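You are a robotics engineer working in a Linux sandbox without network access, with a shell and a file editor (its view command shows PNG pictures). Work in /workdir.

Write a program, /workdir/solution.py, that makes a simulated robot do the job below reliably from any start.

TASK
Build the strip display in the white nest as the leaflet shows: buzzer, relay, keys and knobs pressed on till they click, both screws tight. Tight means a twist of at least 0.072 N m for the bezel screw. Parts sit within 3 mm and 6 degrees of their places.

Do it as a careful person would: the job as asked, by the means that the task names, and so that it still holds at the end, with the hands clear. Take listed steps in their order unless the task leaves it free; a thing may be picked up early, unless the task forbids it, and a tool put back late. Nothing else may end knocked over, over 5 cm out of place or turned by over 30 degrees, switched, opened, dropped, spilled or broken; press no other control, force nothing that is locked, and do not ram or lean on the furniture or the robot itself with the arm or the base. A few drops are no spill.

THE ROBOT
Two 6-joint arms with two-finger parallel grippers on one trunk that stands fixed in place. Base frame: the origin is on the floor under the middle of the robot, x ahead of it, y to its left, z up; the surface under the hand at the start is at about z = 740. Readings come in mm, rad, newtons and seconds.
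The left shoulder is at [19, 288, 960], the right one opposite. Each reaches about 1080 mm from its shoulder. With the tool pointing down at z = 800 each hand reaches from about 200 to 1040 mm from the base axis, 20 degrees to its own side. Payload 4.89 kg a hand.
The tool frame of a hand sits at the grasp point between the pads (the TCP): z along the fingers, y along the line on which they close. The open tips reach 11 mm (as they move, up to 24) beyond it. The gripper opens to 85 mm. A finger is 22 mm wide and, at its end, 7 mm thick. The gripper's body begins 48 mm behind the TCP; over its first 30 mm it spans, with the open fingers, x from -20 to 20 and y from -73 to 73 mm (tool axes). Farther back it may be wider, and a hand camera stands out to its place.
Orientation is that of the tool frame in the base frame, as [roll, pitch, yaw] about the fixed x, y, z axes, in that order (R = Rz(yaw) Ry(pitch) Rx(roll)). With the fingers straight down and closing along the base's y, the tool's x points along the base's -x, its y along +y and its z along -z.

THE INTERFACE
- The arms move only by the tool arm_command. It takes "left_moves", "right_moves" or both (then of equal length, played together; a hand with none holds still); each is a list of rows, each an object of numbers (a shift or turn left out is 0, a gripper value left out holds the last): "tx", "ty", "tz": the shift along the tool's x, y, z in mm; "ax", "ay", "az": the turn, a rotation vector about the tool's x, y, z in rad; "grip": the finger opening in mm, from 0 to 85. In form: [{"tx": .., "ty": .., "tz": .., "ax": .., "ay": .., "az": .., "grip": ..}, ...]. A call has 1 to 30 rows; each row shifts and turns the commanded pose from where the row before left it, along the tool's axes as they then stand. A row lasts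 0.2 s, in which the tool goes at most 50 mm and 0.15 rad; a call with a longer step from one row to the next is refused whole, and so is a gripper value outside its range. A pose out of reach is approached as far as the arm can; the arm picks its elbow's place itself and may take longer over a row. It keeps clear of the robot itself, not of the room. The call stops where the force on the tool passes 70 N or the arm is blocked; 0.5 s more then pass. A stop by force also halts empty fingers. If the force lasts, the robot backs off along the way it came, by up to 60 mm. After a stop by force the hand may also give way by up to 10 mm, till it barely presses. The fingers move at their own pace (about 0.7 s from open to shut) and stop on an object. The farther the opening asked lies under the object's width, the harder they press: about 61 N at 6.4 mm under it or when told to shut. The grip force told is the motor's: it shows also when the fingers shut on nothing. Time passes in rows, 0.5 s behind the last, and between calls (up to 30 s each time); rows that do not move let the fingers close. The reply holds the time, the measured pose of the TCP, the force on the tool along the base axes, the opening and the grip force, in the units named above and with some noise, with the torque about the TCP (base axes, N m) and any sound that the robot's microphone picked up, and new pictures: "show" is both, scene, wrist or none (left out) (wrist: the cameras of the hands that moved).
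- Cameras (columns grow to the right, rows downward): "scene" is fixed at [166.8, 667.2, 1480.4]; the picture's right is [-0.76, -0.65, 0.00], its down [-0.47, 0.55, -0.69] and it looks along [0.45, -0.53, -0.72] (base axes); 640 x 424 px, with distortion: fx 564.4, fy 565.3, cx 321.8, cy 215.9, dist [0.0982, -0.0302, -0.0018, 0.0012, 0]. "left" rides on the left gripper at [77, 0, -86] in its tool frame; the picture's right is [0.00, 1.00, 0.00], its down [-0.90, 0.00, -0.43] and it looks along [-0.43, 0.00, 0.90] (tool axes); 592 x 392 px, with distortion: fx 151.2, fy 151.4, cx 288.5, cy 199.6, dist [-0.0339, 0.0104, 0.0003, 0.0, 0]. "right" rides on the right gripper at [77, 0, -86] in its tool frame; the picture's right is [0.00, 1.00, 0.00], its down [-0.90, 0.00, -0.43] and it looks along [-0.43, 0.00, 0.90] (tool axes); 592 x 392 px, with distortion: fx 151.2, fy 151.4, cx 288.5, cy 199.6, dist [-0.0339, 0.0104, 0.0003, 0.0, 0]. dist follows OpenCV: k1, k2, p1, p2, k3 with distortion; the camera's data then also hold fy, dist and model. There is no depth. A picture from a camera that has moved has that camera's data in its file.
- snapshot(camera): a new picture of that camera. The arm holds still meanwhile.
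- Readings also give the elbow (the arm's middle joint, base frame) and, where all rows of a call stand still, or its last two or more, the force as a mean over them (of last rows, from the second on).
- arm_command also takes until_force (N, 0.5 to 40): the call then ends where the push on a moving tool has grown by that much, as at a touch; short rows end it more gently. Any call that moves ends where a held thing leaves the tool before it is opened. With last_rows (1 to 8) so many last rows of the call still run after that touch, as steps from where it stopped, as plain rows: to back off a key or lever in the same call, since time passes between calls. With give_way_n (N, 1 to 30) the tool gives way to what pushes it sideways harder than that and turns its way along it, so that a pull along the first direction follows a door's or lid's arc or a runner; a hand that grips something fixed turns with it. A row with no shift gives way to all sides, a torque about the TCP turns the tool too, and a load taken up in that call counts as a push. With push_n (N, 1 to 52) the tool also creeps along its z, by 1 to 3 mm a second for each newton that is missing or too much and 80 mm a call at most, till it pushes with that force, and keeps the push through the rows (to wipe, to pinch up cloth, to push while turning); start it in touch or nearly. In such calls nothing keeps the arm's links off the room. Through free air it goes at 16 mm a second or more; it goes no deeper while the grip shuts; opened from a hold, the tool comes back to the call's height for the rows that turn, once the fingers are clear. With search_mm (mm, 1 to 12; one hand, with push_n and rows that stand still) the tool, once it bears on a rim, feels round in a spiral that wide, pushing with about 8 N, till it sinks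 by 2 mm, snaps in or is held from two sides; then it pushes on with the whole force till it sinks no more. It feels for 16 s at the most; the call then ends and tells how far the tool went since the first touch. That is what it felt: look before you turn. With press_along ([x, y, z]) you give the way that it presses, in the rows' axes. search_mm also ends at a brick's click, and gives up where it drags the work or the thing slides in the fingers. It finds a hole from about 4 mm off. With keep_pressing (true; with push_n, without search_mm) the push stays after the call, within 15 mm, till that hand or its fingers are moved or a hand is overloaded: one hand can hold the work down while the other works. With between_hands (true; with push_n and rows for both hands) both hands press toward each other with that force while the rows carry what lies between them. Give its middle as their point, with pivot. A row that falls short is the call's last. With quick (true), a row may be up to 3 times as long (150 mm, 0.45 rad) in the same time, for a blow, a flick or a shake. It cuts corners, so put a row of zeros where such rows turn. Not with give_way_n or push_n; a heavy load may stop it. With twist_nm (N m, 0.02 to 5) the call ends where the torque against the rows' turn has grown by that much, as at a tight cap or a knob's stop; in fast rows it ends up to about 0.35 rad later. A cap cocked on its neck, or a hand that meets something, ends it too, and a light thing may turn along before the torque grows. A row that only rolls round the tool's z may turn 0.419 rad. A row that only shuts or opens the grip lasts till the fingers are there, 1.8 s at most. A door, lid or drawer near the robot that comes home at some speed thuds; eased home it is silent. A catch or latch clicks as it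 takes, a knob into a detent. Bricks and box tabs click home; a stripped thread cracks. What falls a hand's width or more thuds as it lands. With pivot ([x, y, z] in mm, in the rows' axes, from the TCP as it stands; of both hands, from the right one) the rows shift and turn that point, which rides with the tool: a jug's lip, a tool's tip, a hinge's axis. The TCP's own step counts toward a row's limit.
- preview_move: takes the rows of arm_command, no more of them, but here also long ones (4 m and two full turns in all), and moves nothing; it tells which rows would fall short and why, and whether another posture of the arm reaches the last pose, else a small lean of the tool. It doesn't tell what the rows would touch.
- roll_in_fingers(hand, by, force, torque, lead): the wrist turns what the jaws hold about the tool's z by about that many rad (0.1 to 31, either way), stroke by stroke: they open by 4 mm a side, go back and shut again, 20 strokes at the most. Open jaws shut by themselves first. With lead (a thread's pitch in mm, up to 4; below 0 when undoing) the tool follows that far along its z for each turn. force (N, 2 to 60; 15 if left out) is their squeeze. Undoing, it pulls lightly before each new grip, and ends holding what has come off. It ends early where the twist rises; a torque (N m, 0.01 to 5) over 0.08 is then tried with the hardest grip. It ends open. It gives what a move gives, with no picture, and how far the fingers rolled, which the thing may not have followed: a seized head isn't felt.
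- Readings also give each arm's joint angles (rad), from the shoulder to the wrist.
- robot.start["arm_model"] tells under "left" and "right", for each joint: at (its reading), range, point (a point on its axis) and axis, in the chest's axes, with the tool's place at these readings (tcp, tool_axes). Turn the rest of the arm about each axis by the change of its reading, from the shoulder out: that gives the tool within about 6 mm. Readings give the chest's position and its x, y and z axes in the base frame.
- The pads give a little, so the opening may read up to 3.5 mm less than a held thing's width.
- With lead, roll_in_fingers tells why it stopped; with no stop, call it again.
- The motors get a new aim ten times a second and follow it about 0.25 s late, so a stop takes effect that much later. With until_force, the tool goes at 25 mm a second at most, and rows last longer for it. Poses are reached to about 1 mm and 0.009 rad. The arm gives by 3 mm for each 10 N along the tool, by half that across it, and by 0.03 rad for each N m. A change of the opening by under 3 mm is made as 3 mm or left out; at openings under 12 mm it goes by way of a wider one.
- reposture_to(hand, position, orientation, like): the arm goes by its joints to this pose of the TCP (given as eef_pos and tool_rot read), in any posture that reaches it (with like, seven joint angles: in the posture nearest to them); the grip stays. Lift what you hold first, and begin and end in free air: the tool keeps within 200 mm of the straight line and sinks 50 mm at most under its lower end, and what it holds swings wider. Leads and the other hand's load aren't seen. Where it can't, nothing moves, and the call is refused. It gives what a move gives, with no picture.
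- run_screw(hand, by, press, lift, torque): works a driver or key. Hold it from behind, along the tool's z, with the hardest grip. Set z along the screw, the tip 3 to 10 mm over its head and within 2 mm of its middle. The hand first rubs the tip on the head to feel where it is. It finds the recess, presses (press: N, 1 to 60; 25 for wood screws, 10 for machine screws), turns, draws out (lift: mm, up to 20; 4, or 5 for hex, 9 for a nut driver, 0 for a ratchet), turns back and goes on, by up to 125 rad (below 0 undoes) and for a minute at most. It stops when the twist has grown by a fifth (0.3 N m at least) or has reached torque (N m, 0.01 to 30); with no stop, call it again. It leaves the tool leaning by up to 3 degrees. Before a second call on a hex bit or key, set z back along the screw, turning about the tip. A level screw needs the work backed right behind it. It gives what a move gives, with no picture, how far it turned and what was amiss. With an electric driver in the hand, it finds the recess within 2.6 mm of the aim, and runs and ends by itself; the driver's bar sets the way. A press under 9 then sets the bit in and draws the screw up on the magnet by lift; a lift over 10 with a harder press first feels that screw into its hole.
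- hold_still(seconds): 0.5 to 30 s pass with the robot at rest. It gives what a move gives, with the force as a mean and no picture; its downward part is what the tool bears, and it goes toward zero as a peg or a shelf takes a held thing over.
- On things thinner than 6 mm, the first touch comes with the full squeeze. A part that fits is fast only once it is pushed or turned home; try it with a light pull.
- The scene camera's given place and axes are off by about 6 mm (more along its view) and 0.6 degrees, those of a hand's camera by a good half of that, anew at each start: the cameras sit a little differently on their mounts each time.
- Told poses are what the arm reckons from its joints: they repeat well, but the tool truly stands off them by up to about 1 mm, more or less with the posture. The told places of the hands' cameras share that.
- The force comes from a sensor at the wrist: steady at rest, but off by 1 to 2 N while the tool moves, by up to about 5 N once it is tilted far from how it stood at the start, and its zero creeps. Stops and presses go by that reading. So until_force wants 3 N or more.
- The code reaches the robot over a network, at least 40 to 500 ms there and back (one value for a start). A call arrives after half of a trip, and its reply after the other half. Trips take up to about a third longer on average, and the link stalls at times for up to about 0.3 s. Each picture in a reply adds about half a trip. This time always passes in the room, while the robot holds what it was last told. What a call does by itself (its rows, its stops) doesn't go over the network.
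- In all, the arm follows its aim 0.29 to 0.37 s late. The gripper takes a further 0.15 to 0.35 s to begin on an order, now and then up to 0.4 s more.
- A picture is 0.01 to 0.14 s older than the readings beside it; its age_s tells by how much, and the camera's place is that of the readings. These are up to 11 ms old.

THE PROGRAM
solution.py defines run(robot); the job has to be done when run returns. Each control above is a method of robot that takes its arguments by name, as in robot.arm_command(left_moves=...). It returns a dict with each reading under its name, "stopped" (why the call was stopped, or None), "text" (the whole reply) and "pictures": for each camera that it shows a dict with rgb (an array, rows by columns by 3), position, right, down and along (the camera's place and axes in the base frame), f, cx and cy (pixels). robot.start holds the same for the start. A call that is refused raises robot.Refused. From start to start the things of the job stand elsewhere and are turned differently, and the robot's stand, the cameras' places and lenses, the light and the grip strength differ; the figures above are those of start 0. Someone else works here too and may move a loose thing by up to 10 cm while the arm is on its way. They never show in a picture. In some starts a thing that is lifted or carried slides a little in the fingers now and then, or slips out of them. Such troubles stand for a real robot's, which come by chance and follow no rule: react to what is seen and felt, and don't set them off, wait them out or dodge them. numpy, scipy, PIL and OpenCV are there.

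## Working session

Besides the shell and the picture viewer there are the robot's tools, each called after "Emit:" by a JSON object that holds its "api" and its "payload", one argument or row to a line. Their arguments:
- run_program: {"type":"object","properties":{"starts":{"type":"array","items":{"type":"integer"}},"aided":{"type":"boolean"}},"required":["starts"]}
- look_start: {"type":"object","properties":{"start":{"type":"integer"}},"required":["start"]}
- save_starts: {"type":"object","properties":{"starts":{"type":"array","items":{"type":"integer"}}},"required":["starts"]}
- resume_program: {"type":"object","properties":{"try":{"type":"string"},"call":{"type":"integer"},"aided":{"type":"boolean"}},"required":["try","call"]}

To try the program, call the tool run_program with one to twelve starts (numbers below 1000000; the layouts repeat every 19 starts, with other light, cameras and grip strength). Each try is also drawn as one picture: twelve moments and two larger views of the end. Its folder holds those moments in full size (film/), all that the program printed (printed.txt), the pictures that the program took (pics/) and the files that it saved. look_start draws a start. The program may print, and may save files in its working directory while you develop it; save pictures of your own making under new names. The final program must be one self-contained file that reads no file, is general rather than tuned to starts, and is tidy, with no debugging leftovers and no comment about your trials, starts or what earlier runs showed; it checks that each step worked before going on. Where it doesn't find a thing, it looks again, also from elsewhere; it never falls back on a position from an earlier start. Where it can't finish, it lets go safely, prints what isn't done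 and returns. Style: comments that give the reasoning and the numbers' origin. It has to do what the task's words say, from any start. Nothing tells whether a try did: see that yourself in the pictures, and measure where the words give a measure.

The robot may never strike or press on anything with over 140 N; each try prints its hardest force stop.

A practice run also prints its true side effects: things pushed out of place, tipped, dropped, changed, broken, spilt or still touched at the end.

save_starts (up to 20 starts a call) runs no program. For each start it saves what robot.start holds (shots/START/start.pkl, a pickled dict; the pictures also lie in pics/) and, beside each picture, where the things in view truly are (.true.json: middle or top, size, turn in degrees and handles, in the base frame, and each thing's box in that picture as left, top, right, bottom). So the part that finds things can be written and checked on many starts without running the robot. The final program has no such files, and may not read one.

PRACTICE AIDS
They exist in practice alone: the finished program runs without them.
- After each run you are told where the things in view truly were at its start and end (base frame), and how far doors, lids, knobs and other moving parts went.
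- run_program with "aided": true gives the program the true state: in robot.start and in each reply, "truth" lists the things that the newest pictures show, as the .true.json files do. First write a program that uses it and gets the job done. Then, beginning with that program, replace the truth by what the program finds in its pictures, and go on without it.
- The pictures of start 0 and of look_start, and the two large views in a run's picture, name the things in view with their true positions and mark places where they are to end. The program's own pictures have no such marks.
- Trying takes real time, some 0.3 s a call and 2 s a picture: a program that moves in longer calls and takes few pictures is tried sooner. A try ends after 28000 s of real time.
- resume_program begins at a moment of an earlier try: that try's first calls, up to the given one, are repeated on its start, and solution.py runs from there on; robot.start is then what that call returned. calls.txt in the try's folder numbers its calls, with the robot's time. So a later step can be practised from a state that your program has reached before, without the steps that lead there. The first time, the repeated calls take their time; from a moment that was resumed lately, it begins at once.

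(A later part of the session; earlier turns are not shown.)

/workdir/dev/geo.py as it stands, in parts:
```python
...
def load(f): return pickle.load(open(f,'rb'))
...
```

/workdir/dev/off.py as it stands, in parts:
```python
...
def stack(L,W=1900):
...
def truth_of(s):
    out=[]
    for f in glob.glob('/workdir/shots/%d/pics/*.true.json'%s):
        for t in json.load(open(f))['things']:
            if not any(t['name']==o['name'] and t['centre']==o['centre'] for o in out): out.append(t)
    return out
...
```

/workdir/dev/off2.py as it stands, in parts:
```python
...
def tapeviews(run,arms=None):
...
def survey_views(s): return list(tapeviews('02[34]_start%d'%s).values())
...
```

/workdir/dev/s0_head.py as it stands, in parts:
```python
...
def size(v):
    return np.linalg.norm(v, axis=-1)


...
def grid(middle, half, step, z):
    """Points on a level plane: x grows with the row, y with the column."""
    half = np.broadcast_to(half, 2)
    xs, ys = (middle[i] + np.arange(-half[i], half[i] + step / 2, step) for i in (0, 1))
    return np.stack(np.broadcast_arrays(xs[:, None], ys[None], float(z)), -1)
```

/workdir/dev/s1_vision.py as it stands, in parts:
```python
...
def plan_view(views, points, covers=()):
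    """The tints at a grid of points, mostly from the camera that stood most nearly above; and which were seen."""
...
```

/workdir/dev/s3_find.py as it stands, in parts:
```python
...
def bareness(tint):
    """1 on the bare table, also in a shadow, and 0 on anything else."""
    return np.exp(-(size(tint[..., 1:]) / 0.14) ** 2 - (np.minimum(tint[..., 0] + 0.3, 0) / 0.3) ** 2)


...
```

```bash
cd /workdir && cat dev/x4.py dev/x6.py dev/x7.py; cat tmp/t1.py; cat tv.py tc.py; sed -n '/def stack/,$p' dev/off.py
```

```text
def lying(a,name,x,y,yaw):
    T=at(x,y,a.z+5.5,math.radians(yaw)); post=frame(turn=(0,PI/2,0))@at(0,0,-12)
    over(a,name,T,2.2 if y<-200 else 0,30,77,40); v=a.view
    g=np.arange(-25,25,.5); P=np.stack(np.broadcast_arrays(g[None]+x,g[:,None]+y,a.z+5.5),-1); c=np.log(v.sample(v.project(P))+8)
    d=c-np.median(c,(0,1)); m=np.linalg.norm(d-d.mean(2,keepdims=True),axis=2)>.16; lab,n=ndimage.label(m); m=lab==np.argmax(np.bincount(lab[m]))
    p=P[m][:,:2]; w,e=np.linalg.eigh(np.cov(p.T)); print(name,p.mean(0),np.sqrt(12*w),math.degrees(heading(e[:,1])))
    T=refine(a,SHAPES['key'],at(*p.mean(0),a.z+5.5,heading(e[:,1])),post=post)
    yaw=wrap(heading(T[:3,0]),PI); T=at(*T[:2,3],a.z+5.5,yaw); dark=[]
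    for i,back in enumerate((5,)):
        travel(a,at(*T[:2,3],a.z+40,yaw)@DOWN@at(-back),z=780,look=True,grip=85); keep(a.view,name+'_end%d'%i); v=a.view
        sgn=(-1,1)[i]; dark.append(v.sample(v.project(apply(T,[(sgn*12,0,0),(sgn*12,3.8,0),(sgn*12,-3.8,0)]))).max(1))
    print(dark); r=[d[0]/d[1:].mean() for d in dark]
    if r[0]>.75: T=T@at(yaw=PI)
    return T,post     # x points to the closed end
def truth(a,name,x,y):
    L=[t['centre'][:2] for t in a.reply.get('truth',[]) or [] if t['name']==name]
    return (x,y)
def pick2(a,name,T,width):
    yaw=heading(T[:3,0]); over(a,name,T,yaw,width+12,back=0); T=refine(a,SHAPES[name],T); T[2,3]=a.z
    return grasp(a,name,T,at(*T[:2,3],a.z+2+24,heading(T[:3,0]))@DOWN,width)
def run(robot):
    L,R=Arm(robot,'left'),Arm(robot,'right')
    L.move(down(480,450,1050)); R.move(down(600,-100,1000)); calibrate(R,at(635,0,740,-PI/2)); park(R)
    a=L; a.move(down(600,0,900)); calibrate(a,at(635,0,740,-PI/2)); N=a.nest; z=a.z
    along=lambda T: heading(T[:3,0])
    H=pick(a,'housing',at(689,318,z,math.radians(-103)),(0,0,0),along,50,5,4)
    travel(a,N@at(0,0,40)@inv(H),look=True); H=inhand(a,SHAPES['housing'],H)
    down_to(a,N@at(0,0,12),H,12,f=8); a.open_to(62); a.rise(50)
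    check(a,'housing'); A=refine(a,SHAPES['housing'],N@at(0,0,12))
    H=pick(a,'board',at(594,350,z,math.radians(91)),(2.9,0,0),along,16,3.5)
    travel(a,A@at(0,0,40)@inv(H),look=True); H=inhand(a,SHAPES['board'],H)
    down_to(a,A@at(0,0,9),H,25,3); a.open_to(28); a.rise(50)
    check(a,'board'); B=inv(N)@refine(a,SHAPES['board'],A@at(0,0,9)); A=inv(N)@A; print(A[:3,3],B[:3,3]); B[2,3]=21; A[2,3]=12
    def seat(a,H,name):
        if name!='buzzer': return press(a,H,35,search_mm=3)
        for n in (10,15,20,25,30,40):
            if press(a,H,n): break
    H=pick(a,'buzzer',at(*truth(a,'round buzzer',718,88),z),(0,0,0),lambda T:-1.57,14,2)
    travel(a,N@B@at(-52,0,22)@inv(H)); down_to(a,N@B@at(-52,0,2),H,10,3); seat(a,H,'buzzer')
    a.open_to(26); a.rise(50)
    H=pick2(a,'relay',at(767,-131,z,math.radians(-20)),13)
    travel(a,N@B@at(-27.5,0,22)@inv(H),look=True); keep(a.view,'relay_hover'); down_to(a,N@B@at(-27.5,0,2),H,10,3); press(a,H,35,search_mm=3)
    a.open_to(26); a.rise(50); check(a,'relay'); park(a); a=R; N=a.nest; travel(a,down(600,-150,900),z=1050)
    for name,x,y,yaw,pyaw,off in (('red key',622,-288,157,0,0),('blue key',422,34,164,0,0),('white key',550,-356,-55,0,-4)):
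        T,post=lying(a,name,*truth(a,name+' cap',x,y),yaw)
        a.open_to(22); H=grasp(a,name,T,at(*T[:2,3],a.z+1.2+24,wrap(heading(T[:3,0]),PI))@DOWN,11)
        T=at(520,-200,a.z+5.5,PI/2)
        travel(a,shifted(T@inv(H),(0,0,8)),z=800); a.rise(-9,1,until_force=5); T=a.pose@H; a.open_to(22); a.rise(30)
        g=at(0,0,0,heading(T[:3,0]))@frame(turn=(0,math.radians(55),0))@DOWN
        g=shifted(g,np.r_[apply(T,(5,0,0))[:2],a.z+1]-apply(g,(-10.7,0,24.2)))
        H=grasp(a,name+'_t',T@post,g,11,grip_at=(0,0,17))
        K=at(520,-200,a.z,heading(T[:3,0])); travel(a,shifted(K@inv(H),(0,0,8)),z=800,look=True); keep(a.view,name+'_stand')
        a.rise(-10,.7,until_force=6); K=a.pose@H; print('  stood',K[:3,3]-(0,0,a.z),a.force); a.open_to(24); a.move(a.aim@at(0,0,-35),10)
        K=at(*K[:2,3],a.z); over(a,name+'_up',K,0,22); K=refine(a,SHAPES['key'],K); K=at(*K[:2,3],a.z)
        H=grasp(a,name+'_v',K,at(*K[:2,3],a.z+13+24)@DOWN@at(off),11)
        G=N@B@at(*SWITCHES[name],5.4,0 if off else PI/2); travel(a,shifted(G@inv(H),(0,0,20)),look=True); keep(a.view,name+'_hover'); down_to(a,G,H,12,3); seat(a,H,name)
        a.open_to(17); a.rise(40); check(a,name,50)
    for (x,y),pin in zip(((455,-40),(429,-160),(520,-121),(447,200)),PINS):
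        H=pick(a,'spacer%d'%x,at(*truth(a,'orange spacer',x,y),z),(0,0,0),lambda T:0,12,4,kind='spacer')
        G=N@A@at(*pin,11,PI/2); travel(a,shifted(G@inv(H),(0,0,30)),look=True); keep(a.view,'spacer%d_hover'%x); down_to(a,G,H,22,3); press(a,H,8,search_mm=3)
        a.open_to(18); a.rise(40)
    check(a,'spacers')
    H=pick(a,'screen',at(*truth(a,'screen module',599,-215),z,math.radians(29)),(0,0,0),along,43,2)
    G=N@A@at(SCREEN_X,0,22); travel(a,shifted(G@inv(H),(0,0,20)),look=True); keep(a.view,'screen_hover'); H=inhand(a,SHAPES['screen'],H); down_to(a,G,H,12,3); press(a,H,6)
    a.open_to(52); a.rise(40); check(a,'screen'); park(a); a=L; N=a.nest; travel(a,down(500,300,900),z=1050)
    H=pick(a,'bezel',at(505,305,z,-PI/2),(0,0,0),along,58,10)
    G=N@A@at(0,0,13.6); travel(a,shifted(G@inv(H),(0,0,42)),z=860,look=True); keep(a.view,'bezel_hover'); H=inhand(a,SHAPES['bezel'],H); down_to(a,G,H,36,3,f=8); press(a,H,10)
    a.open_to(70); a.rise(50); check(a,'bezel',z=110)
LIE=frame(turn=(0,math.radians(81),0))@at(0,0,-18)   # origin: head's middle, x from tip to head
def screw(a,x,y,yaw=0):
    travel(a,at(x,y,a.z+30,yaw)@DOWN@at(-70),look=True,grip=85,z=820); v=a.view
    g=np.arange(-25,25,.33); P=np.stack(np.broadcast_arrays(g[None]+x,g[:,None]+y,a.z+3.8),-1); c=v.sample(v.project(P))
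    b=c[...,2]-c[...,0]; w=np.clip((1-b/np.median(b)-.35)/.4,0,1); ok=P[...,0]>401
    best=None; p=P[...,:2][ok]; ww=w[ok]; c0=(p*ww[:,None]).sum(0)/ww.sum(); near=np.linalg.norm(p-c0,axis=1)<20; p,ww=p[near],ww[near]
    def cost(q):
        d=p-q[:2]; u=d@[math.cos(q[2]),math.sin(q[2])]; s=abs(d@[-math.sin(q[2]),math.cos(q[2])])
        m=np.clip(.5-np.minimum(np.maximum(abs(u)-2.2,s-4.4),np.maximum(abs(u+9)-9,s-2))/1.2,0,1); return ((m-ww)**2).sum()
    from scipy.optimize import minimize
    S=[np.r_[c0+5*np.array([math.cos(t),math.sin(t)]),t] for t in np.arange(0,2*PI,.2)]; q=min(S,key=cost)
    r=minimize(cost,q,method='Nelder-Mead',options=dict(initial_simplex=q+np.vstack([np.zeros(3),np.diag([1,1,.1])]))); print('screw',r.x,r.fun,(ww**2).sum())
    return at(r.x[0],r.x[1],a.z+4.7,r.x[2])
def run(robot):
    L,R=Arm(robot,'left'),Arm(robot,'right')
    L.move(down(480,450,1050)); R.move(down(600,-100,1050)); calibrate(R,at(635,0,740,-PI/2)); park(R)
    a=L; a.move(down(600,0,900)); calibrate(a,at(635,0,740,-PI/2)); N=a.nest; z=a.z
    along=lambda T: heading(T[:3,0])
    H=pick(a,'housing',at(689,318,z,math.radians(-103)),(0,0,0),along,50,5,4)
    travel(a,N@at(0,0,40)@inv(H),look=True); H=inhand(a,SHAPES['housing'],H)
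    down_to(a,N@at(0,0,12),H,12,f=8); a.open_to(62); a.rise(50)
    check(a,'housing'); A=inv(N)@refine(a,SHAPES['housing'],N@at(0,0,12)); A[2,3]=12
    H=pick(a,'bezel',at(505,305,z,-PI/2),(0,0,0),along,58,10)
    G=N@A@at(0,0,8.5); travel(a,shifted(G@inv(H),(0,0,42)),z=860,look=True); H=inhand(a,SHAPES['bezel'],H); down_to(a,G,H,26,3,f=8)
    a.open_to(70); a.rise(50); check(a,'bezel',z=110); Z=inv(N)@refine(a,SHAPES['bezel'],G); print(Z[:3,3])
    for (x,y),sx in (((536,59),-112),((403,-34),112)):
        T=screw(a,x,y,1.57); a.open_to(20)
        H=grasp(a,'screw',T,at(*T[:2,3],a.z+1.2+24,wrap(heading(T[:3,0]),PI))@DOWN,9)
        T=at(480,230,a.z+4.7,-PI/2)
        travel(a,shifted(T@inv(H),(0,0,8)),z=800); a.rise(-9,1,until_force=5); T=a.pose@H; print('laid',T[:3,3]); a.open_to(20); a.rise(30)
        T=screw(a,*apply(T,(-8,0,0))[:2],-1.57); a.open_to(20)
        g=at(0,0,0,heading(T[:3,0]))@frame(turn=(0,math.radians(55),0))@DOWN
        g=shifted(g,np.r_[apply(T,(-1,0,0))[:2],a.z+.9]-apply(g,(-10.7,0,24.2)))
        H=grasp(a,'screw_t',T@LIE,g,9,grip_at=(0,0,18))
        G=N@A@at(sx,0,33,PI/2 if sx<0 else PI/2); print((G@inv(H))[:3,2])
        travel(a,shifted(G@inv(H),(0,0,12)),z=850,look=True); down_to(a,G,H,4,6,f=5); a.look(); press(a,H,8,search_mm=3,press_along=list(map(float,H[:3,:3]@[0,0,-1]))); a.look()
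        a.open_to(20,look=True); a.move(a.aim@at(0,0,-30),10)
        travel(a,N@at(sx,0,45+35,PI/2)@DOWN@at(-30),look=True,grip=85)
    park(a)
LIE=frame(turn=(0,math.radians(81),0))@at(0,0,-18)   # origin: head's middle, x from tip to head
def screw(a,x,y,yaw=0):
    travel(a,at(x,y,a.z+40,yaw)@DOWN@at(-70),look=True,grip=85,z=820); v=a.view
    g=np.arange(-25,25,.33); P=np.stack(np.broadcast_arrays(g[None]+x,g[:,None]+y,a.z+3.8),-1); c=v.sample(v.project(P))
    b=c[...,2]-c[...,0]; w=np.clip((1-b/np.median(b)-.35)/.4,0,1); ok=P[...,0]>401
    best=None; p=P[...,:2][ok]; ww=w[ok]; c0=(p*ww[:,None]).sum(0)/ww.sum(); near=np.linalg.norm(p-c0,axis=1)<20; p,ww=p[near],ww[near]
    def cost(q):
        d=p-q[:2]; u=d@[math.cos(q[2]),math.sin(q[2])]; s=abs(d@[-math.sin(q[2]),math.cos(q[2])])
        m=np.clip(.5-np.minimum(np.maximum(abs(u)-2.2,s-4.4),np.maximum(abs(u+9)-9,s-2))/1.2,0,1); return ((m-ww)**2).sum()
    from scipy.optimize import minimize
    S=[np.r_[c0+5*np.array([math.cos(t),math.sin(t)]),t] for t in np.arange(0,2*PI,.2)]; q=min(S,key=cost)
    r=minimize(cost,q,method='Nelder-Mead',options=dict(initial_simplex=q+np.vstack([np.zeros(3),np.diag([1,1,.1])]))); print('screw',r.x,r.fun,(ww**2).sum())
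    return at(r.x[0],r.x[1],a.z+4.7,r.x[2])
def run(robot):
    L,R=Arm(robot,'left'),Arm(robot,'right')
    L.move(down(480,450,1050)); R.move(down(600,-100,1050)); calibrate(R,at(635,0,740,-PI/2)); park(R)
    a=L; a.move(down(600,0,900)); calibrate(a,at(635,0,740,-PI/2)); N=a.nest; z=a.z
    along=lambda T: heading(T[:3,0])
    H=pick(a,'housing',at(689,318,z,math.radians(-103)),(0,0,0),along,50,5,4)
    travel(a,N@at(0,0,40)@inv(H),look=True); H=inhand(a,SHAPES['housing'],H)
    down_to(a,N@at(0,0,12),H,12,f=8); a.open_to(62); a.rise(50)
    check(a,'housing'); A=inv(N)@refine(a,SHAPES['housing'],N@at(0,0,12)); A[2,3]=12
    H=pick(a,'bezel',at(505,305,z,-PI/2),(0,0,0),along,58,10)
    G=N@A@at(0,0,8.5); travel(a,shifted(G@inv(H),(0,0,42)),z=860,look=True); H=inhand(a,SHAPES['bezel'],H); down_to(a,G,H,26,3,f=8)
    a.open_to(70); a.rise(50); check(a,'bezel',z=110); Z=inv(N)@refine(a,SHAPES['bezel'],G); print(Z[:3,3])
    for (x,y),sx in (((536,59),-112),((403,-34),112)):
        T=screw(a,x,y,1.57); a.open_to(20)
        H=grasp(a,'screw',T,at(*T[:2,3],a.z+1.2+24,wrap(heading(T[:3,0]),PI))@DOWN,9)
        T=at(480,230,a.z+4.7,-PI/2)
        travel(a,shifted(T@inv(H),(0,0,8)),z=800); a.rise(-9,1,until_force=5); T=a.pose@H; print('laid',T[:3,3]); a.open_to(20); a.rise(30)
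        T=screw(a,*apply(T,(-8,0,0))[:2],-1.57); a.open_to(20)
        g=at(0,0,0,heading(T[:3,0]))@frame(turn=(0,math.radians(55),0))@DOWN
        g=shifted(g,np.r_[apply(T,(-1,0,0))[:2],a.z+.9]-apply(g,(-10.7,0,24.2)))
        H=grasp(a,'screw_t',T@LIE,g,9,grip_at=(0,0,18))
        G=N@A@at(sx,0,33,PI/2 if sx<0 else PI/2); print((G@inv(H))[:3,2])
        travel(a,shifted(G@inv(H),(0,0,12)),z=850,look=True); down_to(a,G,H,4,6,f=5)
        a.open_to(20,look=True); a.move(a.aim@at(0,0,-30),10)
        travel(a,N@at(sx,0,45+35,PI/2)@DOWN@at(-30),look=True,grip=85)
    park(a)
    a=R; N=a.nest; z=a.z; travel(a,down(790,-340,1030),look=True,z=1050,grip=70)
    E=refine(a,Shape(2).box(0,0,113,227,39.5,39.5),at(722,-307,z,math.radians(-85)),sig=(3,3,3,.05)); print(E[:3,3])
    g=at(*E[:2,3],z+195,heading(E[:3,0]))@DOWN; travel(a,shifted(g,(0,0,65)),z=1030,look=True); a.move(g,5,until_force=8); a.open_to(0,look=True); print('gap',a.gap,a.force); g0=a.pose.copy()
    a.rise(70,10,look=True); print(a.force)
    T=N@A@at(-70,20,33+175+10)@DOWN; travel(a,T,z=1020,look=True); r=a.rise(-25,1,until_force=5); ln=a.pose[2,3]-z-45; print('length',ln,a.force); a.rise(25)
    for sx in (-112,112):
        travel(a,N@A@at(sx,0,42+ln+6)@DOWN,z=z+75+ln,look=True); print((inv(N)@a.pose)[:3,3])
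        r=a.take(robot.run_screw(hand='right',by=60,press=10,lift=4,torque=.09 if sx>0 else .2)); a.aim=a.pose.copy(); print(extra(r),(inv(N)@a.pose)[:3,3]-(0,0,ln),a.force,[k for k in r if not k.startswith(('left','right'))]); a.look(); a.rise(25,look=True)
    travel(a,shifted(g0,(0,0,55)),z=1020,look=True); r=a.rise(-57,2,until_force=8); print('back',a.pose[:3,3]-g0[:3,3],a.force); a.open_to(70); a.rise(80)
    travel(a,N@at(0,0,260,PI/2)@DOWN,z=1030); check(a,'screws',z=110)
    for (x,y),sx in (((472,107),-92),((520,-26),92)):
        H=pick(a,'knob%d'%x,at(x,y,z),(0,0,0),lambda T:-1.57,23,3,kind='knob')
        G=N@A@at(sx,0,34); travel(a,shifted(G@inv(H),(0,0,20)),look=True); down_to(a,G,H,12,2); press(a,H,40,search_mm=3); a.open_to(35); a.rise(40)
    check(a,'end',z=110)
exec(open('/workdir/dev/off2.py').read())
S=list(map(int,sys.argv[1:])) or STARTS; VERB=len(S)<3 or os.environ.get("V"); L=[]
NM={'rear housing':'housing','circuit board':'board','screen module':'screen','front bezel':'bezel'}
for s in S:
    t0=time.time(); V=survey_views(s); O=find_table(V); K=[]; msg=''
    tr={NM[t['name']]:t for t in truth_of(s) if t['name'] in NM}
    for k in LARGE:
        t=find_large(k,V,K,O)
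        if t is None: msg+=' NO '+k; continue
        K.append(t); y=math.degrees(heading(t.pose[:3,0]))
        if k in tr: msg+=' %s %.0f/%.0f'%(k[:3],size(t.middle[:2]-tr[k]['centre'][:2]),wrap(y-tr[k]['yaw'],180 if k=='screen' else 360))
        else: msg+=' %s(%.0f,%.0f,%.0f)'%(k[:3],*t.pose[:2,3],y)
        if k=='block': K.append(Thing('driver',t.pose@at(-DRIVER_X,0,DRIVER_TIP)))
    print(s,'%.0fs'%(time.time()-t0),msg,len(O))
    L+=[draw(V[i],K,1,(80,60,520,310)) for i in ((2,6) if len(S)<7 else (4,))]
cv2.imwrite('/workdir/tmp/o.png',stack(L,1850))
"tv.py RUN [zoom x0 y0 x1 y1 --] calls..: pictures of those calls -> tmp/o.png"
exec(open('/workdir/dev/off.py').read())
a=sys.argv[1:]; run=os.path.basename(glob.glob('/workdir/runs/%s*'%a[0])[0]); a=a[1:]; z,roi=1.06,(0,0,592,392)
if '--' in a: z=float(a[0]); roi=tuple(map(int,a[1:a.index('--')])) or roi; a=a[a.index('--')+1:]
T=read_tape(run); L=[]
ns=[n for s in a for n in (range(int(s.split('-')[0]),int(s.split('-')[1])+1) if '-' in s else [int(s)])]
for n in ns:
    if n>=len(T) or isinstance(T[n][2],str): continue
    for k,p in unpack(T[n][2])['pictures'].items():
        im=cv2.resize(p['rgb'][roi[1]:roi[3],roi[0]:roi[2],::-1],None,fx=z,fy=z,interpolation=cv2.INTER_CUBIC); cv2.putText(im,'%d %s'%(n,k[0]),(5,20),0,.6,(0,255,255),2); L.append(im)
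cv2.imwrite('/workdir/tmp/o.png',stack(L))
"tc.py RUN a b: calls a..b"
exec(open('/workdir/dev/off.py').read())
run=os.path.basename(glob.glob('/workdir/runs/%s*'%sys.argv[1])[0]); T=read_tape(run)
for n in range(int(sys.argv[2]),min(len(T),int(sys.argv[3])+1)):
    name,k,r=T[n]
    if isinstance(r,str): print(n,name,'REFUSED',r); continue
    s=k.get('hand') or ('left' if 'left_moves' in k else 'right'); rows=k.get(s+'_moves',[]); g=[w['grip'] for w in rows if 'grip' in w]
    o={a:b for a,b in k.items() if not a.endswith('_moves') and a!='hand'}
    print(n,'%.0fs'%r.get('clock',0),s[0],'' if name=='arm_command' else name,len(rows),g or '',o or '',r.get(s+'_eef_pos'),'gap',r.get(s+'_finger_gap'),r.get(s+'_gripper_force'),'F',r.get(s+'_wrist_force'),' | '.join(l for l in r['text'].split('\n') if not l.startswith(('clock','left_','right_','chest','hardest','stops so','picture','left joints','right joints')))[:int(sys.argv[4]) if len(sys.argv)>4 else 90])
def stack(L,W=1900):
    rows=[];cur=[]
    for im in L:
        if cur and sum(c.shape[1] for c in cur)+im.shape[1]>W: rows.append(cur); cur=[]
        cur.append(im)
    rows.append(cur); out=[]
    w=max(sum(c.shape[1] for c in r) for r in rows)
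    for r in rows:
        h=max(c.shape[0] for c in r); x=np.hstack([cv2.copyMakeBorder(c,0,h-c.shape[0],0,0,0) for c in r]); out.append(cv2.copyMakeBorder(x,0,0,0,w-x.shape[1],0))
    return np.vstack(out)
def ortho(view,T,w,h,s):
    a=(np.arange(int(w*s))+.5)/s-w/2; b=h/2-(np.arange(int(h*s))+.5)/s
    P=np.stack(np.broadcast_arrays(a[None],b[:,None],0.),-1)
    return np.clip(view.sample(view.project(apply(T,P)),cv2.INTER_CUBIC),0,255)[...,::-1].astype(np.uint8)
def bundle(build,P,free,scene,sig,reaches=(5,3,2,1.5,1.5,1.5)):
    """build(P)->dict of shapes; scene(x)-> list of (view,key,pose,covers). fits x and P[free]"""
    P=dict(P); x=np.zeros(len(sig)); sig=np.r_[sig,[3.0]*len(free)]; P0=np.array([P[k] for k in free],float)
    for reach in reaches:
        S=build(P); marks=[];st=[]
        for view,key,pose,covers in scene(x):
            idx,points,uv,n,sg=seen_edges(view,S[key],pose,covers); off,s=find_edges(view,uv,n,sg,reach)
            marks.append((idx,inv(pose)[:3,3],n,uv+off[:,None]*n,len(S[key].edges(inv(pose)[:3,3])[0]))); st.append(s)
        st=np.concatenate(st)
        def mis(x,S):
            out=[]
            for (view,key,pose,_),(idx,eye,n,goal,N) in zip(scene(x),marks):
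                pts=S[key].edges(eye)[0]; assert len(pts)==N
                out.append(((view.pixels(apply(pose,pts[idx]))-goal)*n).sum(1))
            return np.concatenate(out)
        r=mis(x,S); J=[(mis(x+1e-4*np.eye(len(x))[i],S)-r)/1e-4 for i in range(len(x))]
        for k in free:
            try: J.append((mis(x,build({**P,k:P[k]+1e-4}))-r)/1e-4)
            except AssertionError: J.append((mis(x,build({**P,k:P[k]-1e-4}))-r)/-1e-4)
        J=np.array(J).T; trust=np.clip((st-2)/6,0,1)/.16; step=np.zeros(J.shape[1]); cur=np.r_[x,np.array([P[k] for k in free])-P0]
        for sc in (reach,reach/2,reach/3,reach/4,reach/4):
            w=trust/(1+((r+J@step)/sc)**2); info=J.T@(J*w[:,None])+np.diag(sig**-2.); step=-np.linalg.solve(info,J.T@(w*r)+cur/sig**2)
        x=x+step[:len(x)]
        for k,d in zip(free,step[len(x):]): P[k]+=d
        rr=r+J@step
    sd=np.sqrt(np.diag(np.linalg.inv(info)))
    print('n',len(rr),'share',np.mean((abs(rr)<1)&(st>3)).round(3),'mad',np.median(abs(rr[st>3])).round(3))
    print(' '.join(f'{k}={P[k]:.2f}({s:.2f})' for k,s in zip(free,sd[len(x):])))
    return x,P,sd
def getview(f):
    d=pickle.load(open(f,'rb')); v=View.__new__(View); v.__dict__.update(d); v.rgb=v.rgb.astype(np.float32); v.name=os.path.basename(f)[:-5]; return v
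exec(open('/workdir/dev/p2_parts.py').read()); exec(open('/workdir/dev/p3_arm.py').read()); exec(open('/workdir/dev/dbg.py').read())
def tapeview(e,side=None,mount=None):
    r=unpack(e[2]); side=side or next(k for k in r['pictures'] if k!='scene'); v=View(r['pictures'][side],gap=r[side+'_finger_gap'])
    T=v.pose@inv(TOLD_MOUNT); T[:3,3]=r[side+'_eef_pos']; v.tool=T; v.pose=T@(TOLD_MOUNT if mount is None else mount); v.side=side; return v
import json
def survey_views(s):
    d=glob.glob('/workdir/runs/02[34]_start%d'%s)[0]; T=read_tape(os.path.basename(d)); return [tapeview(e) for e in T[1:] if e[2]['pictures']]
def truth_of(s):
    out=[]
    for f in glob.glob('/workdir/shots/%d/pics/*.true.json'%s):
        for t in json.load(open(f))['things']:
            if not any(t['name']==o['name'] and t['centre']==o['centre'] for o in out): out.append(t)
    return out
STARTS=[s for s in range(19) if s!=8]
```

```bash
cd /workdir && cat > tmp/a.py <<'E'
exec(open('/workdir/dev/off2.py').read())
d=pickle.load(open('/workdir/shots/0/start.pkl','rb'))
print({k:v for k,v in d.items() if k not in('pictures','text')})
for t in truth_of(0): print(t)
E
python3 tmp/a.py; ls runs; ls start0/pics
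```

```text
{'stopped': None, 'clock': 0.0, 'left_eef_pos': [546.5, 127.5, 1044.2], 'left_tool_rot': [3.14, 0.0, -3.14], 'left_wrist_force': [0.0, 0.0, 0.0], 'left_moment': [0.0, 0.0, 0.0], 'left_finger_gap': 85.2, 'left_gripper_force': 0.0, 'left_joint angles': [0.304, 0.168, 0.0, 1.641, 1.808, 1.571, 0.305], 'left_elbow': [125.9, 392.0, 1379.0], 'right_eef_pos': [720.5, -352.5, 998.1], 'right_tool_rot': [-3.138, 0.0, -3.14], 'right_wrist_force': [0.0, 0.0, 0.0], 'right_moment': [0.0, 0.0, 0.0], 'right_finger_gap': 85.2, 'right_gripper_force': 0.2, 'right_joint angles': [-0.101, 0.421, 0.0, 1.429, 1.85, 1.574, -0.101], 'right_elbow': [232.9, -429.9, 1348.0], 'chest position': [-0.1, -0.0, 960.1], 'chest axes': [[1.0, 0.0004, 0.0], [-0.0004, 1.0, 0.0], [0.0, 0.0, 1.0]], 'arm_model': {'left': {'at': [0.30386, 0.1679, 0.0, 1.64131, 1.80868, 1.57167, 0.30456], 'range': [[-2.96706, 2.96706], [-1.65806, 1.95477], [0.0, 0.0], [0.03491, 2.86234], [-1.15192, 4.76475], [-2.96706, 2.96706], [-3.05433, 3.05433]], 'point': [[60.0, 420.0, 0.0], [18.7, 288.3, 0.0], [18.7, 288.3, 0.0], [125.7, 392.1, 419.0], [489.2, 278.1, 326.4], [451.2, 156.9, 326.4], [546.6, 127.1, 226.4]], 'axis': [[0.0, 0.0, -1.0], [0.2992, 0.9542, 0.0], [0.0, 0.0, 0.0], [0.2992, 0.9542, 0.0], [-0.2992, -0.9542, 0.0], [0.9542, -0.2992, -0.0005], [0.0003, -0.0009, 1.0]], 'slides': [False, False, False, False, False, False, False], 'tcp': [546.5, 127.2, 84.3], 'tool_axes': [[-1.0, -0.0008, 0.0003], [-0.0008, 1.0, 0.0009], [-0.0003, 0.0009, -1.0]]}, 'right': {'at': [-0.10123, 0.41975, 0.0, 1.43012, 1.85057, 1.57359, -0.10175], 'range': [[-2.96706, 2.96706], [-1.65806, 1.95477], [0.0, 0.0], [0.03491, 2.86234], [-1.15192, 4.76475], [-2.96706, 2.96706], [-3.05433, 3.05433]], 'point': [[60.0, -420.0, 0.0], [73.9, -282.7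, 0.0], [73.9, -282.7, 0.0], [233.0, -430.5, 388.1], [607.9, -468.6, 280.1], [620.8, -342.2, 280.1], [720.3, -352.6, 180.2]], 'axis': [[0.0, 0.0, 1.0], [0.101, 0.9949, 0.0], [0.0, 0.0, 0.0], [0.101, 0.9949, 0.0], [-0.101, -0.9949, 0.0], [-0.9949, 0.101, -0.0007], [0.0005, -0.0028, -1.0]], 'slides': [False, False, False, False, False, False, False], 'tcp': [720.4, -353.0, 38.2], 'tool_axes': [[-1.0, -0.0006, -0.0005], [-0.0006, 1.0, -0.0028], [0.0005, -0.0028, -1.0]]}}}
{'name': 'rear housing', 'centre': [690.0, 324.0, 755.0], 'size': [254.0, 51.0, 30.0], 'yaw': -103.0, 'tilt': 0, 'foot_top_z': [740.0, 770.0], 'box': [136, 220, 283, 311]}
{'name': 'circuit board', 'centre': [594.0, 350.0, 757.0], 'size': [208.0, 43.0, 34.0], 'yaw': 91.0, 'tilt': 0, 'foot_top_z': [740.0, 774.0], 'box': [180, 258, 294, 362]}
{'name': 'orange spacer', 'centre': [455.0, -40.0, 745.0], 'size': [12.0, 12.0, 11.0], 'yaw': -80.0, 'tilt': 0, 'foot_top_z': [740.0, 751.0], 'box': [444, 206, 452, 215]}
{'name': 'orange spacer', 'centre': [429.0, -160.0, 745.0], 'size': [12.0, 12.0, 11.0], 'yaw': 143.0, 'tilt': 0, 'foot_top_z': [740.0, 751.0], 'box': [489, 178, 498, 187]}
{'name': 'orange spacer', 'centre': [520.0, -121.0, 745.0], 'size': [12.0, 12.0, 11.0], 'yaw': 100.0, 'tilt': 0, 'foot_top_z': [740.0, 751.0], 'box': [437, 169, 445, 177]}
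{'name': 'orange spacer', 'centre': [447.0, 200.0, 745.0], 'size': [12.0, 12.0, 11.0], 'yaw': 54.0, 'tilt': 0, 'foot_top_z': [740.0, 751.0], 'box': [369, 291, 377, 300]}
{'name': 'screen module', 'centre': [599.0, -215.0, 744.0], 'size': [114.0, 43.0, 8.0], 'yaw': -151.0, 'tilt': 0, 'foot_top_z': [740.0, 748.0], 'box': [404, 123, 462, 145]}
{'name': 'front bezel', 'centre': [505.0, 305.0, 752.0], 'size': [249.0, 58.0, 24.0], 'yaw': -90.0, 'tilt': 0, 'foot_top_z': [740.0, 764.0], 'box': [228, 254, 367, 390]}
{'name': 'round buzzer', 'centre': [718.0, 88.0, 745.0], 'size': [14.0, 14.0, 10.0], 'yaw': -45.0, 'tilt': 0, 'foot_top_z': [740.0, 750.0], 'box': [290, 180, 298, 188]}
{'name': 'yellow relay', 'centre': [767.0, -131.0, 745.0], 'size': [17.0, 13.0, 10.0], 'yaw': -20.0, 'tilt': 0, 'foot_top_z': [740.0, 750.0], 'box': [340, 117, 349, 126]}
{'name': 'red key cap', 'centre': [622.0, -288.0, 745.0], 'size': [11.0, 11.0, 24.0], 'yaw': 157.0, 'tilt': 90, 'foot_top_z': [740.0, 751.0], 'box': [437, 108, 447, 118]}
{'name': 'blue key cap', 'centre': [422.0, 34.0, 745.0], 'size': [11.0, 11.0, 24.0], 'yaw': 164.0, 'tilt': 90, 'foot_top_z': [740.0, 751.0], 'box': [435, 236, 449, 249]}
{'name': 'white key cap', 'centre': [550.0, -356.0, 745.0], 'size': [11.0, 11.0, 24.0], 'yaw': -55.0, 'tilt': 90, 'foot_top_z': [740.0, 751.0], 'box': [484, 107, 491, 117]}
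{'name': 'bezel screw', 'centre': [536.0, 59.0, 743.0], 'size': [9.0, 9.0, 20.0], 'yaw': 120.0, 'tilt': 81, 'foot_top_z': [736.0, 750.0], 'box': [374, 217, 385, 224]}
{'name': 'bezel screw', 'centre': [403.0, -34.0, 743.0], 'size': [9.0, 9.0, 20.0], 'yaw': -131.0, 'tilt': 76, 'foot_top_z': [735.0, 751.0], 'box': [465, 222, 476, 231]}
{'name': 'silver knob', 'centre': [472.0, 107.0, 747.0], 'size': [23.0, 23.0, 15.0], 'yaw': -19.0, 'tilt': 0, 'foot_top_z': [740.0, 755.0], 'box': [386, 245, 401, 261]}
002_start0
003_start0
004_start0
005_start0
006_start0
007_start0
008_start0
009_start0
010_start0
011_start0
012_start0
013_start0
014_start0
015_start0
016_start0
017_start0
018_start0
019_start0
020_start0
021_start0
022_start0
023_start1
023_start2
023_start3
023_start4
023_start5
023_start6
024_start0
024_start10
024_start11
024_start12
024_start13
024_start14
024_start15
024_start16
024_start17
024_start18
024_start7
024_start9
000_left.json
000_left.png
000_right.json
000_right.png
000_scene.json
000_scene.png
```

View /workdir/start0/pics/000_scene.png

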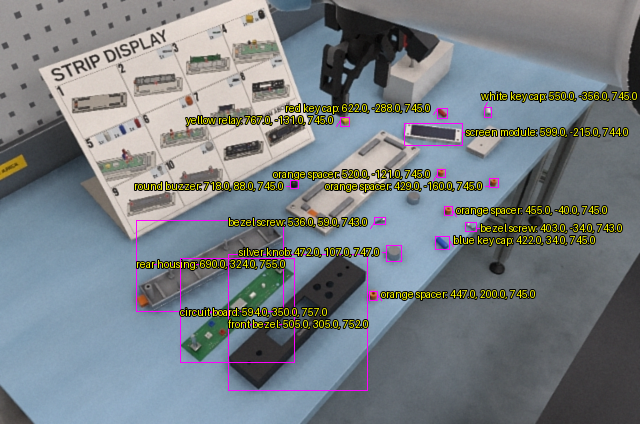

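```bash
cd /workdir && cat > tmp/t2.py <<'E'
exec(open('/workdir/dev/off2.py').read())
V=tapeviews('021_start0'); V2=tapeviews('015_start0')
print([(n,v.arm.side[0],tuple(v.eye.round().astype(int).tolist())) for n,v in V.items() if v.eye[2]<900][:40])
def show(t):
    c=np.stack([t[...,0]-t[...,1]/2-t[...,2]/3,t[...,0]+2*t[...,2]/3,t[...,0]+t[...,1]/2-t[...,2]/3],-1); return np.clip(np.exp(c)*150,0,255).astype(np.uint8)
L=[]
for v,c in ((V[min(V,key=lambda n:size(V[n].eye-(536,42,866)))],(500,30)),(V2[min(V2,key=lambda n:size(V2[n].eye-(550,-356,866)))],(560,-320)),(survey_views(0)[2],(500,30))):
    P=grid(c,130,.6,746); t,seen=plan_view([v],P); im=show(t)*seen[...,None]; L.append(im[::-1,::-1]); L.append(cv2.cvtColor((255*(1-bareness(t))).astype(np.uint8)[::-1,::-1],cv2.COLOR_GRAY2BGR)); print(v.eye)
cv2.imwrite('/workdir/tmp/o.png',stack(L[::2]+L[1::2],1310))
E
python3 tmp/t2.py
```

```text
[(3, 'r', (618, 81, 891)), (4, 'r', (618, -81, 892)), (5, 'r', (635, -24, 892)), (7, 'r', (636, 23, 891)), (14, 'l', (619, 80, 891)), (15, 'l', (618, -81, 891)), (16, 'l', (635, -23, 892)), (18, 'l', (635, 24, 892)), (23, 'l', (693, 334, 881)), (26, 'l', (707, 393, 850)), (28, 'l', (635, 78, 890)), (34, 'l', (522, 417, 882))]
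[618.12  80.57 891.42]
[ 550.79 -356.5   866.05]
[ 353.05  130.25 1130.86]
```

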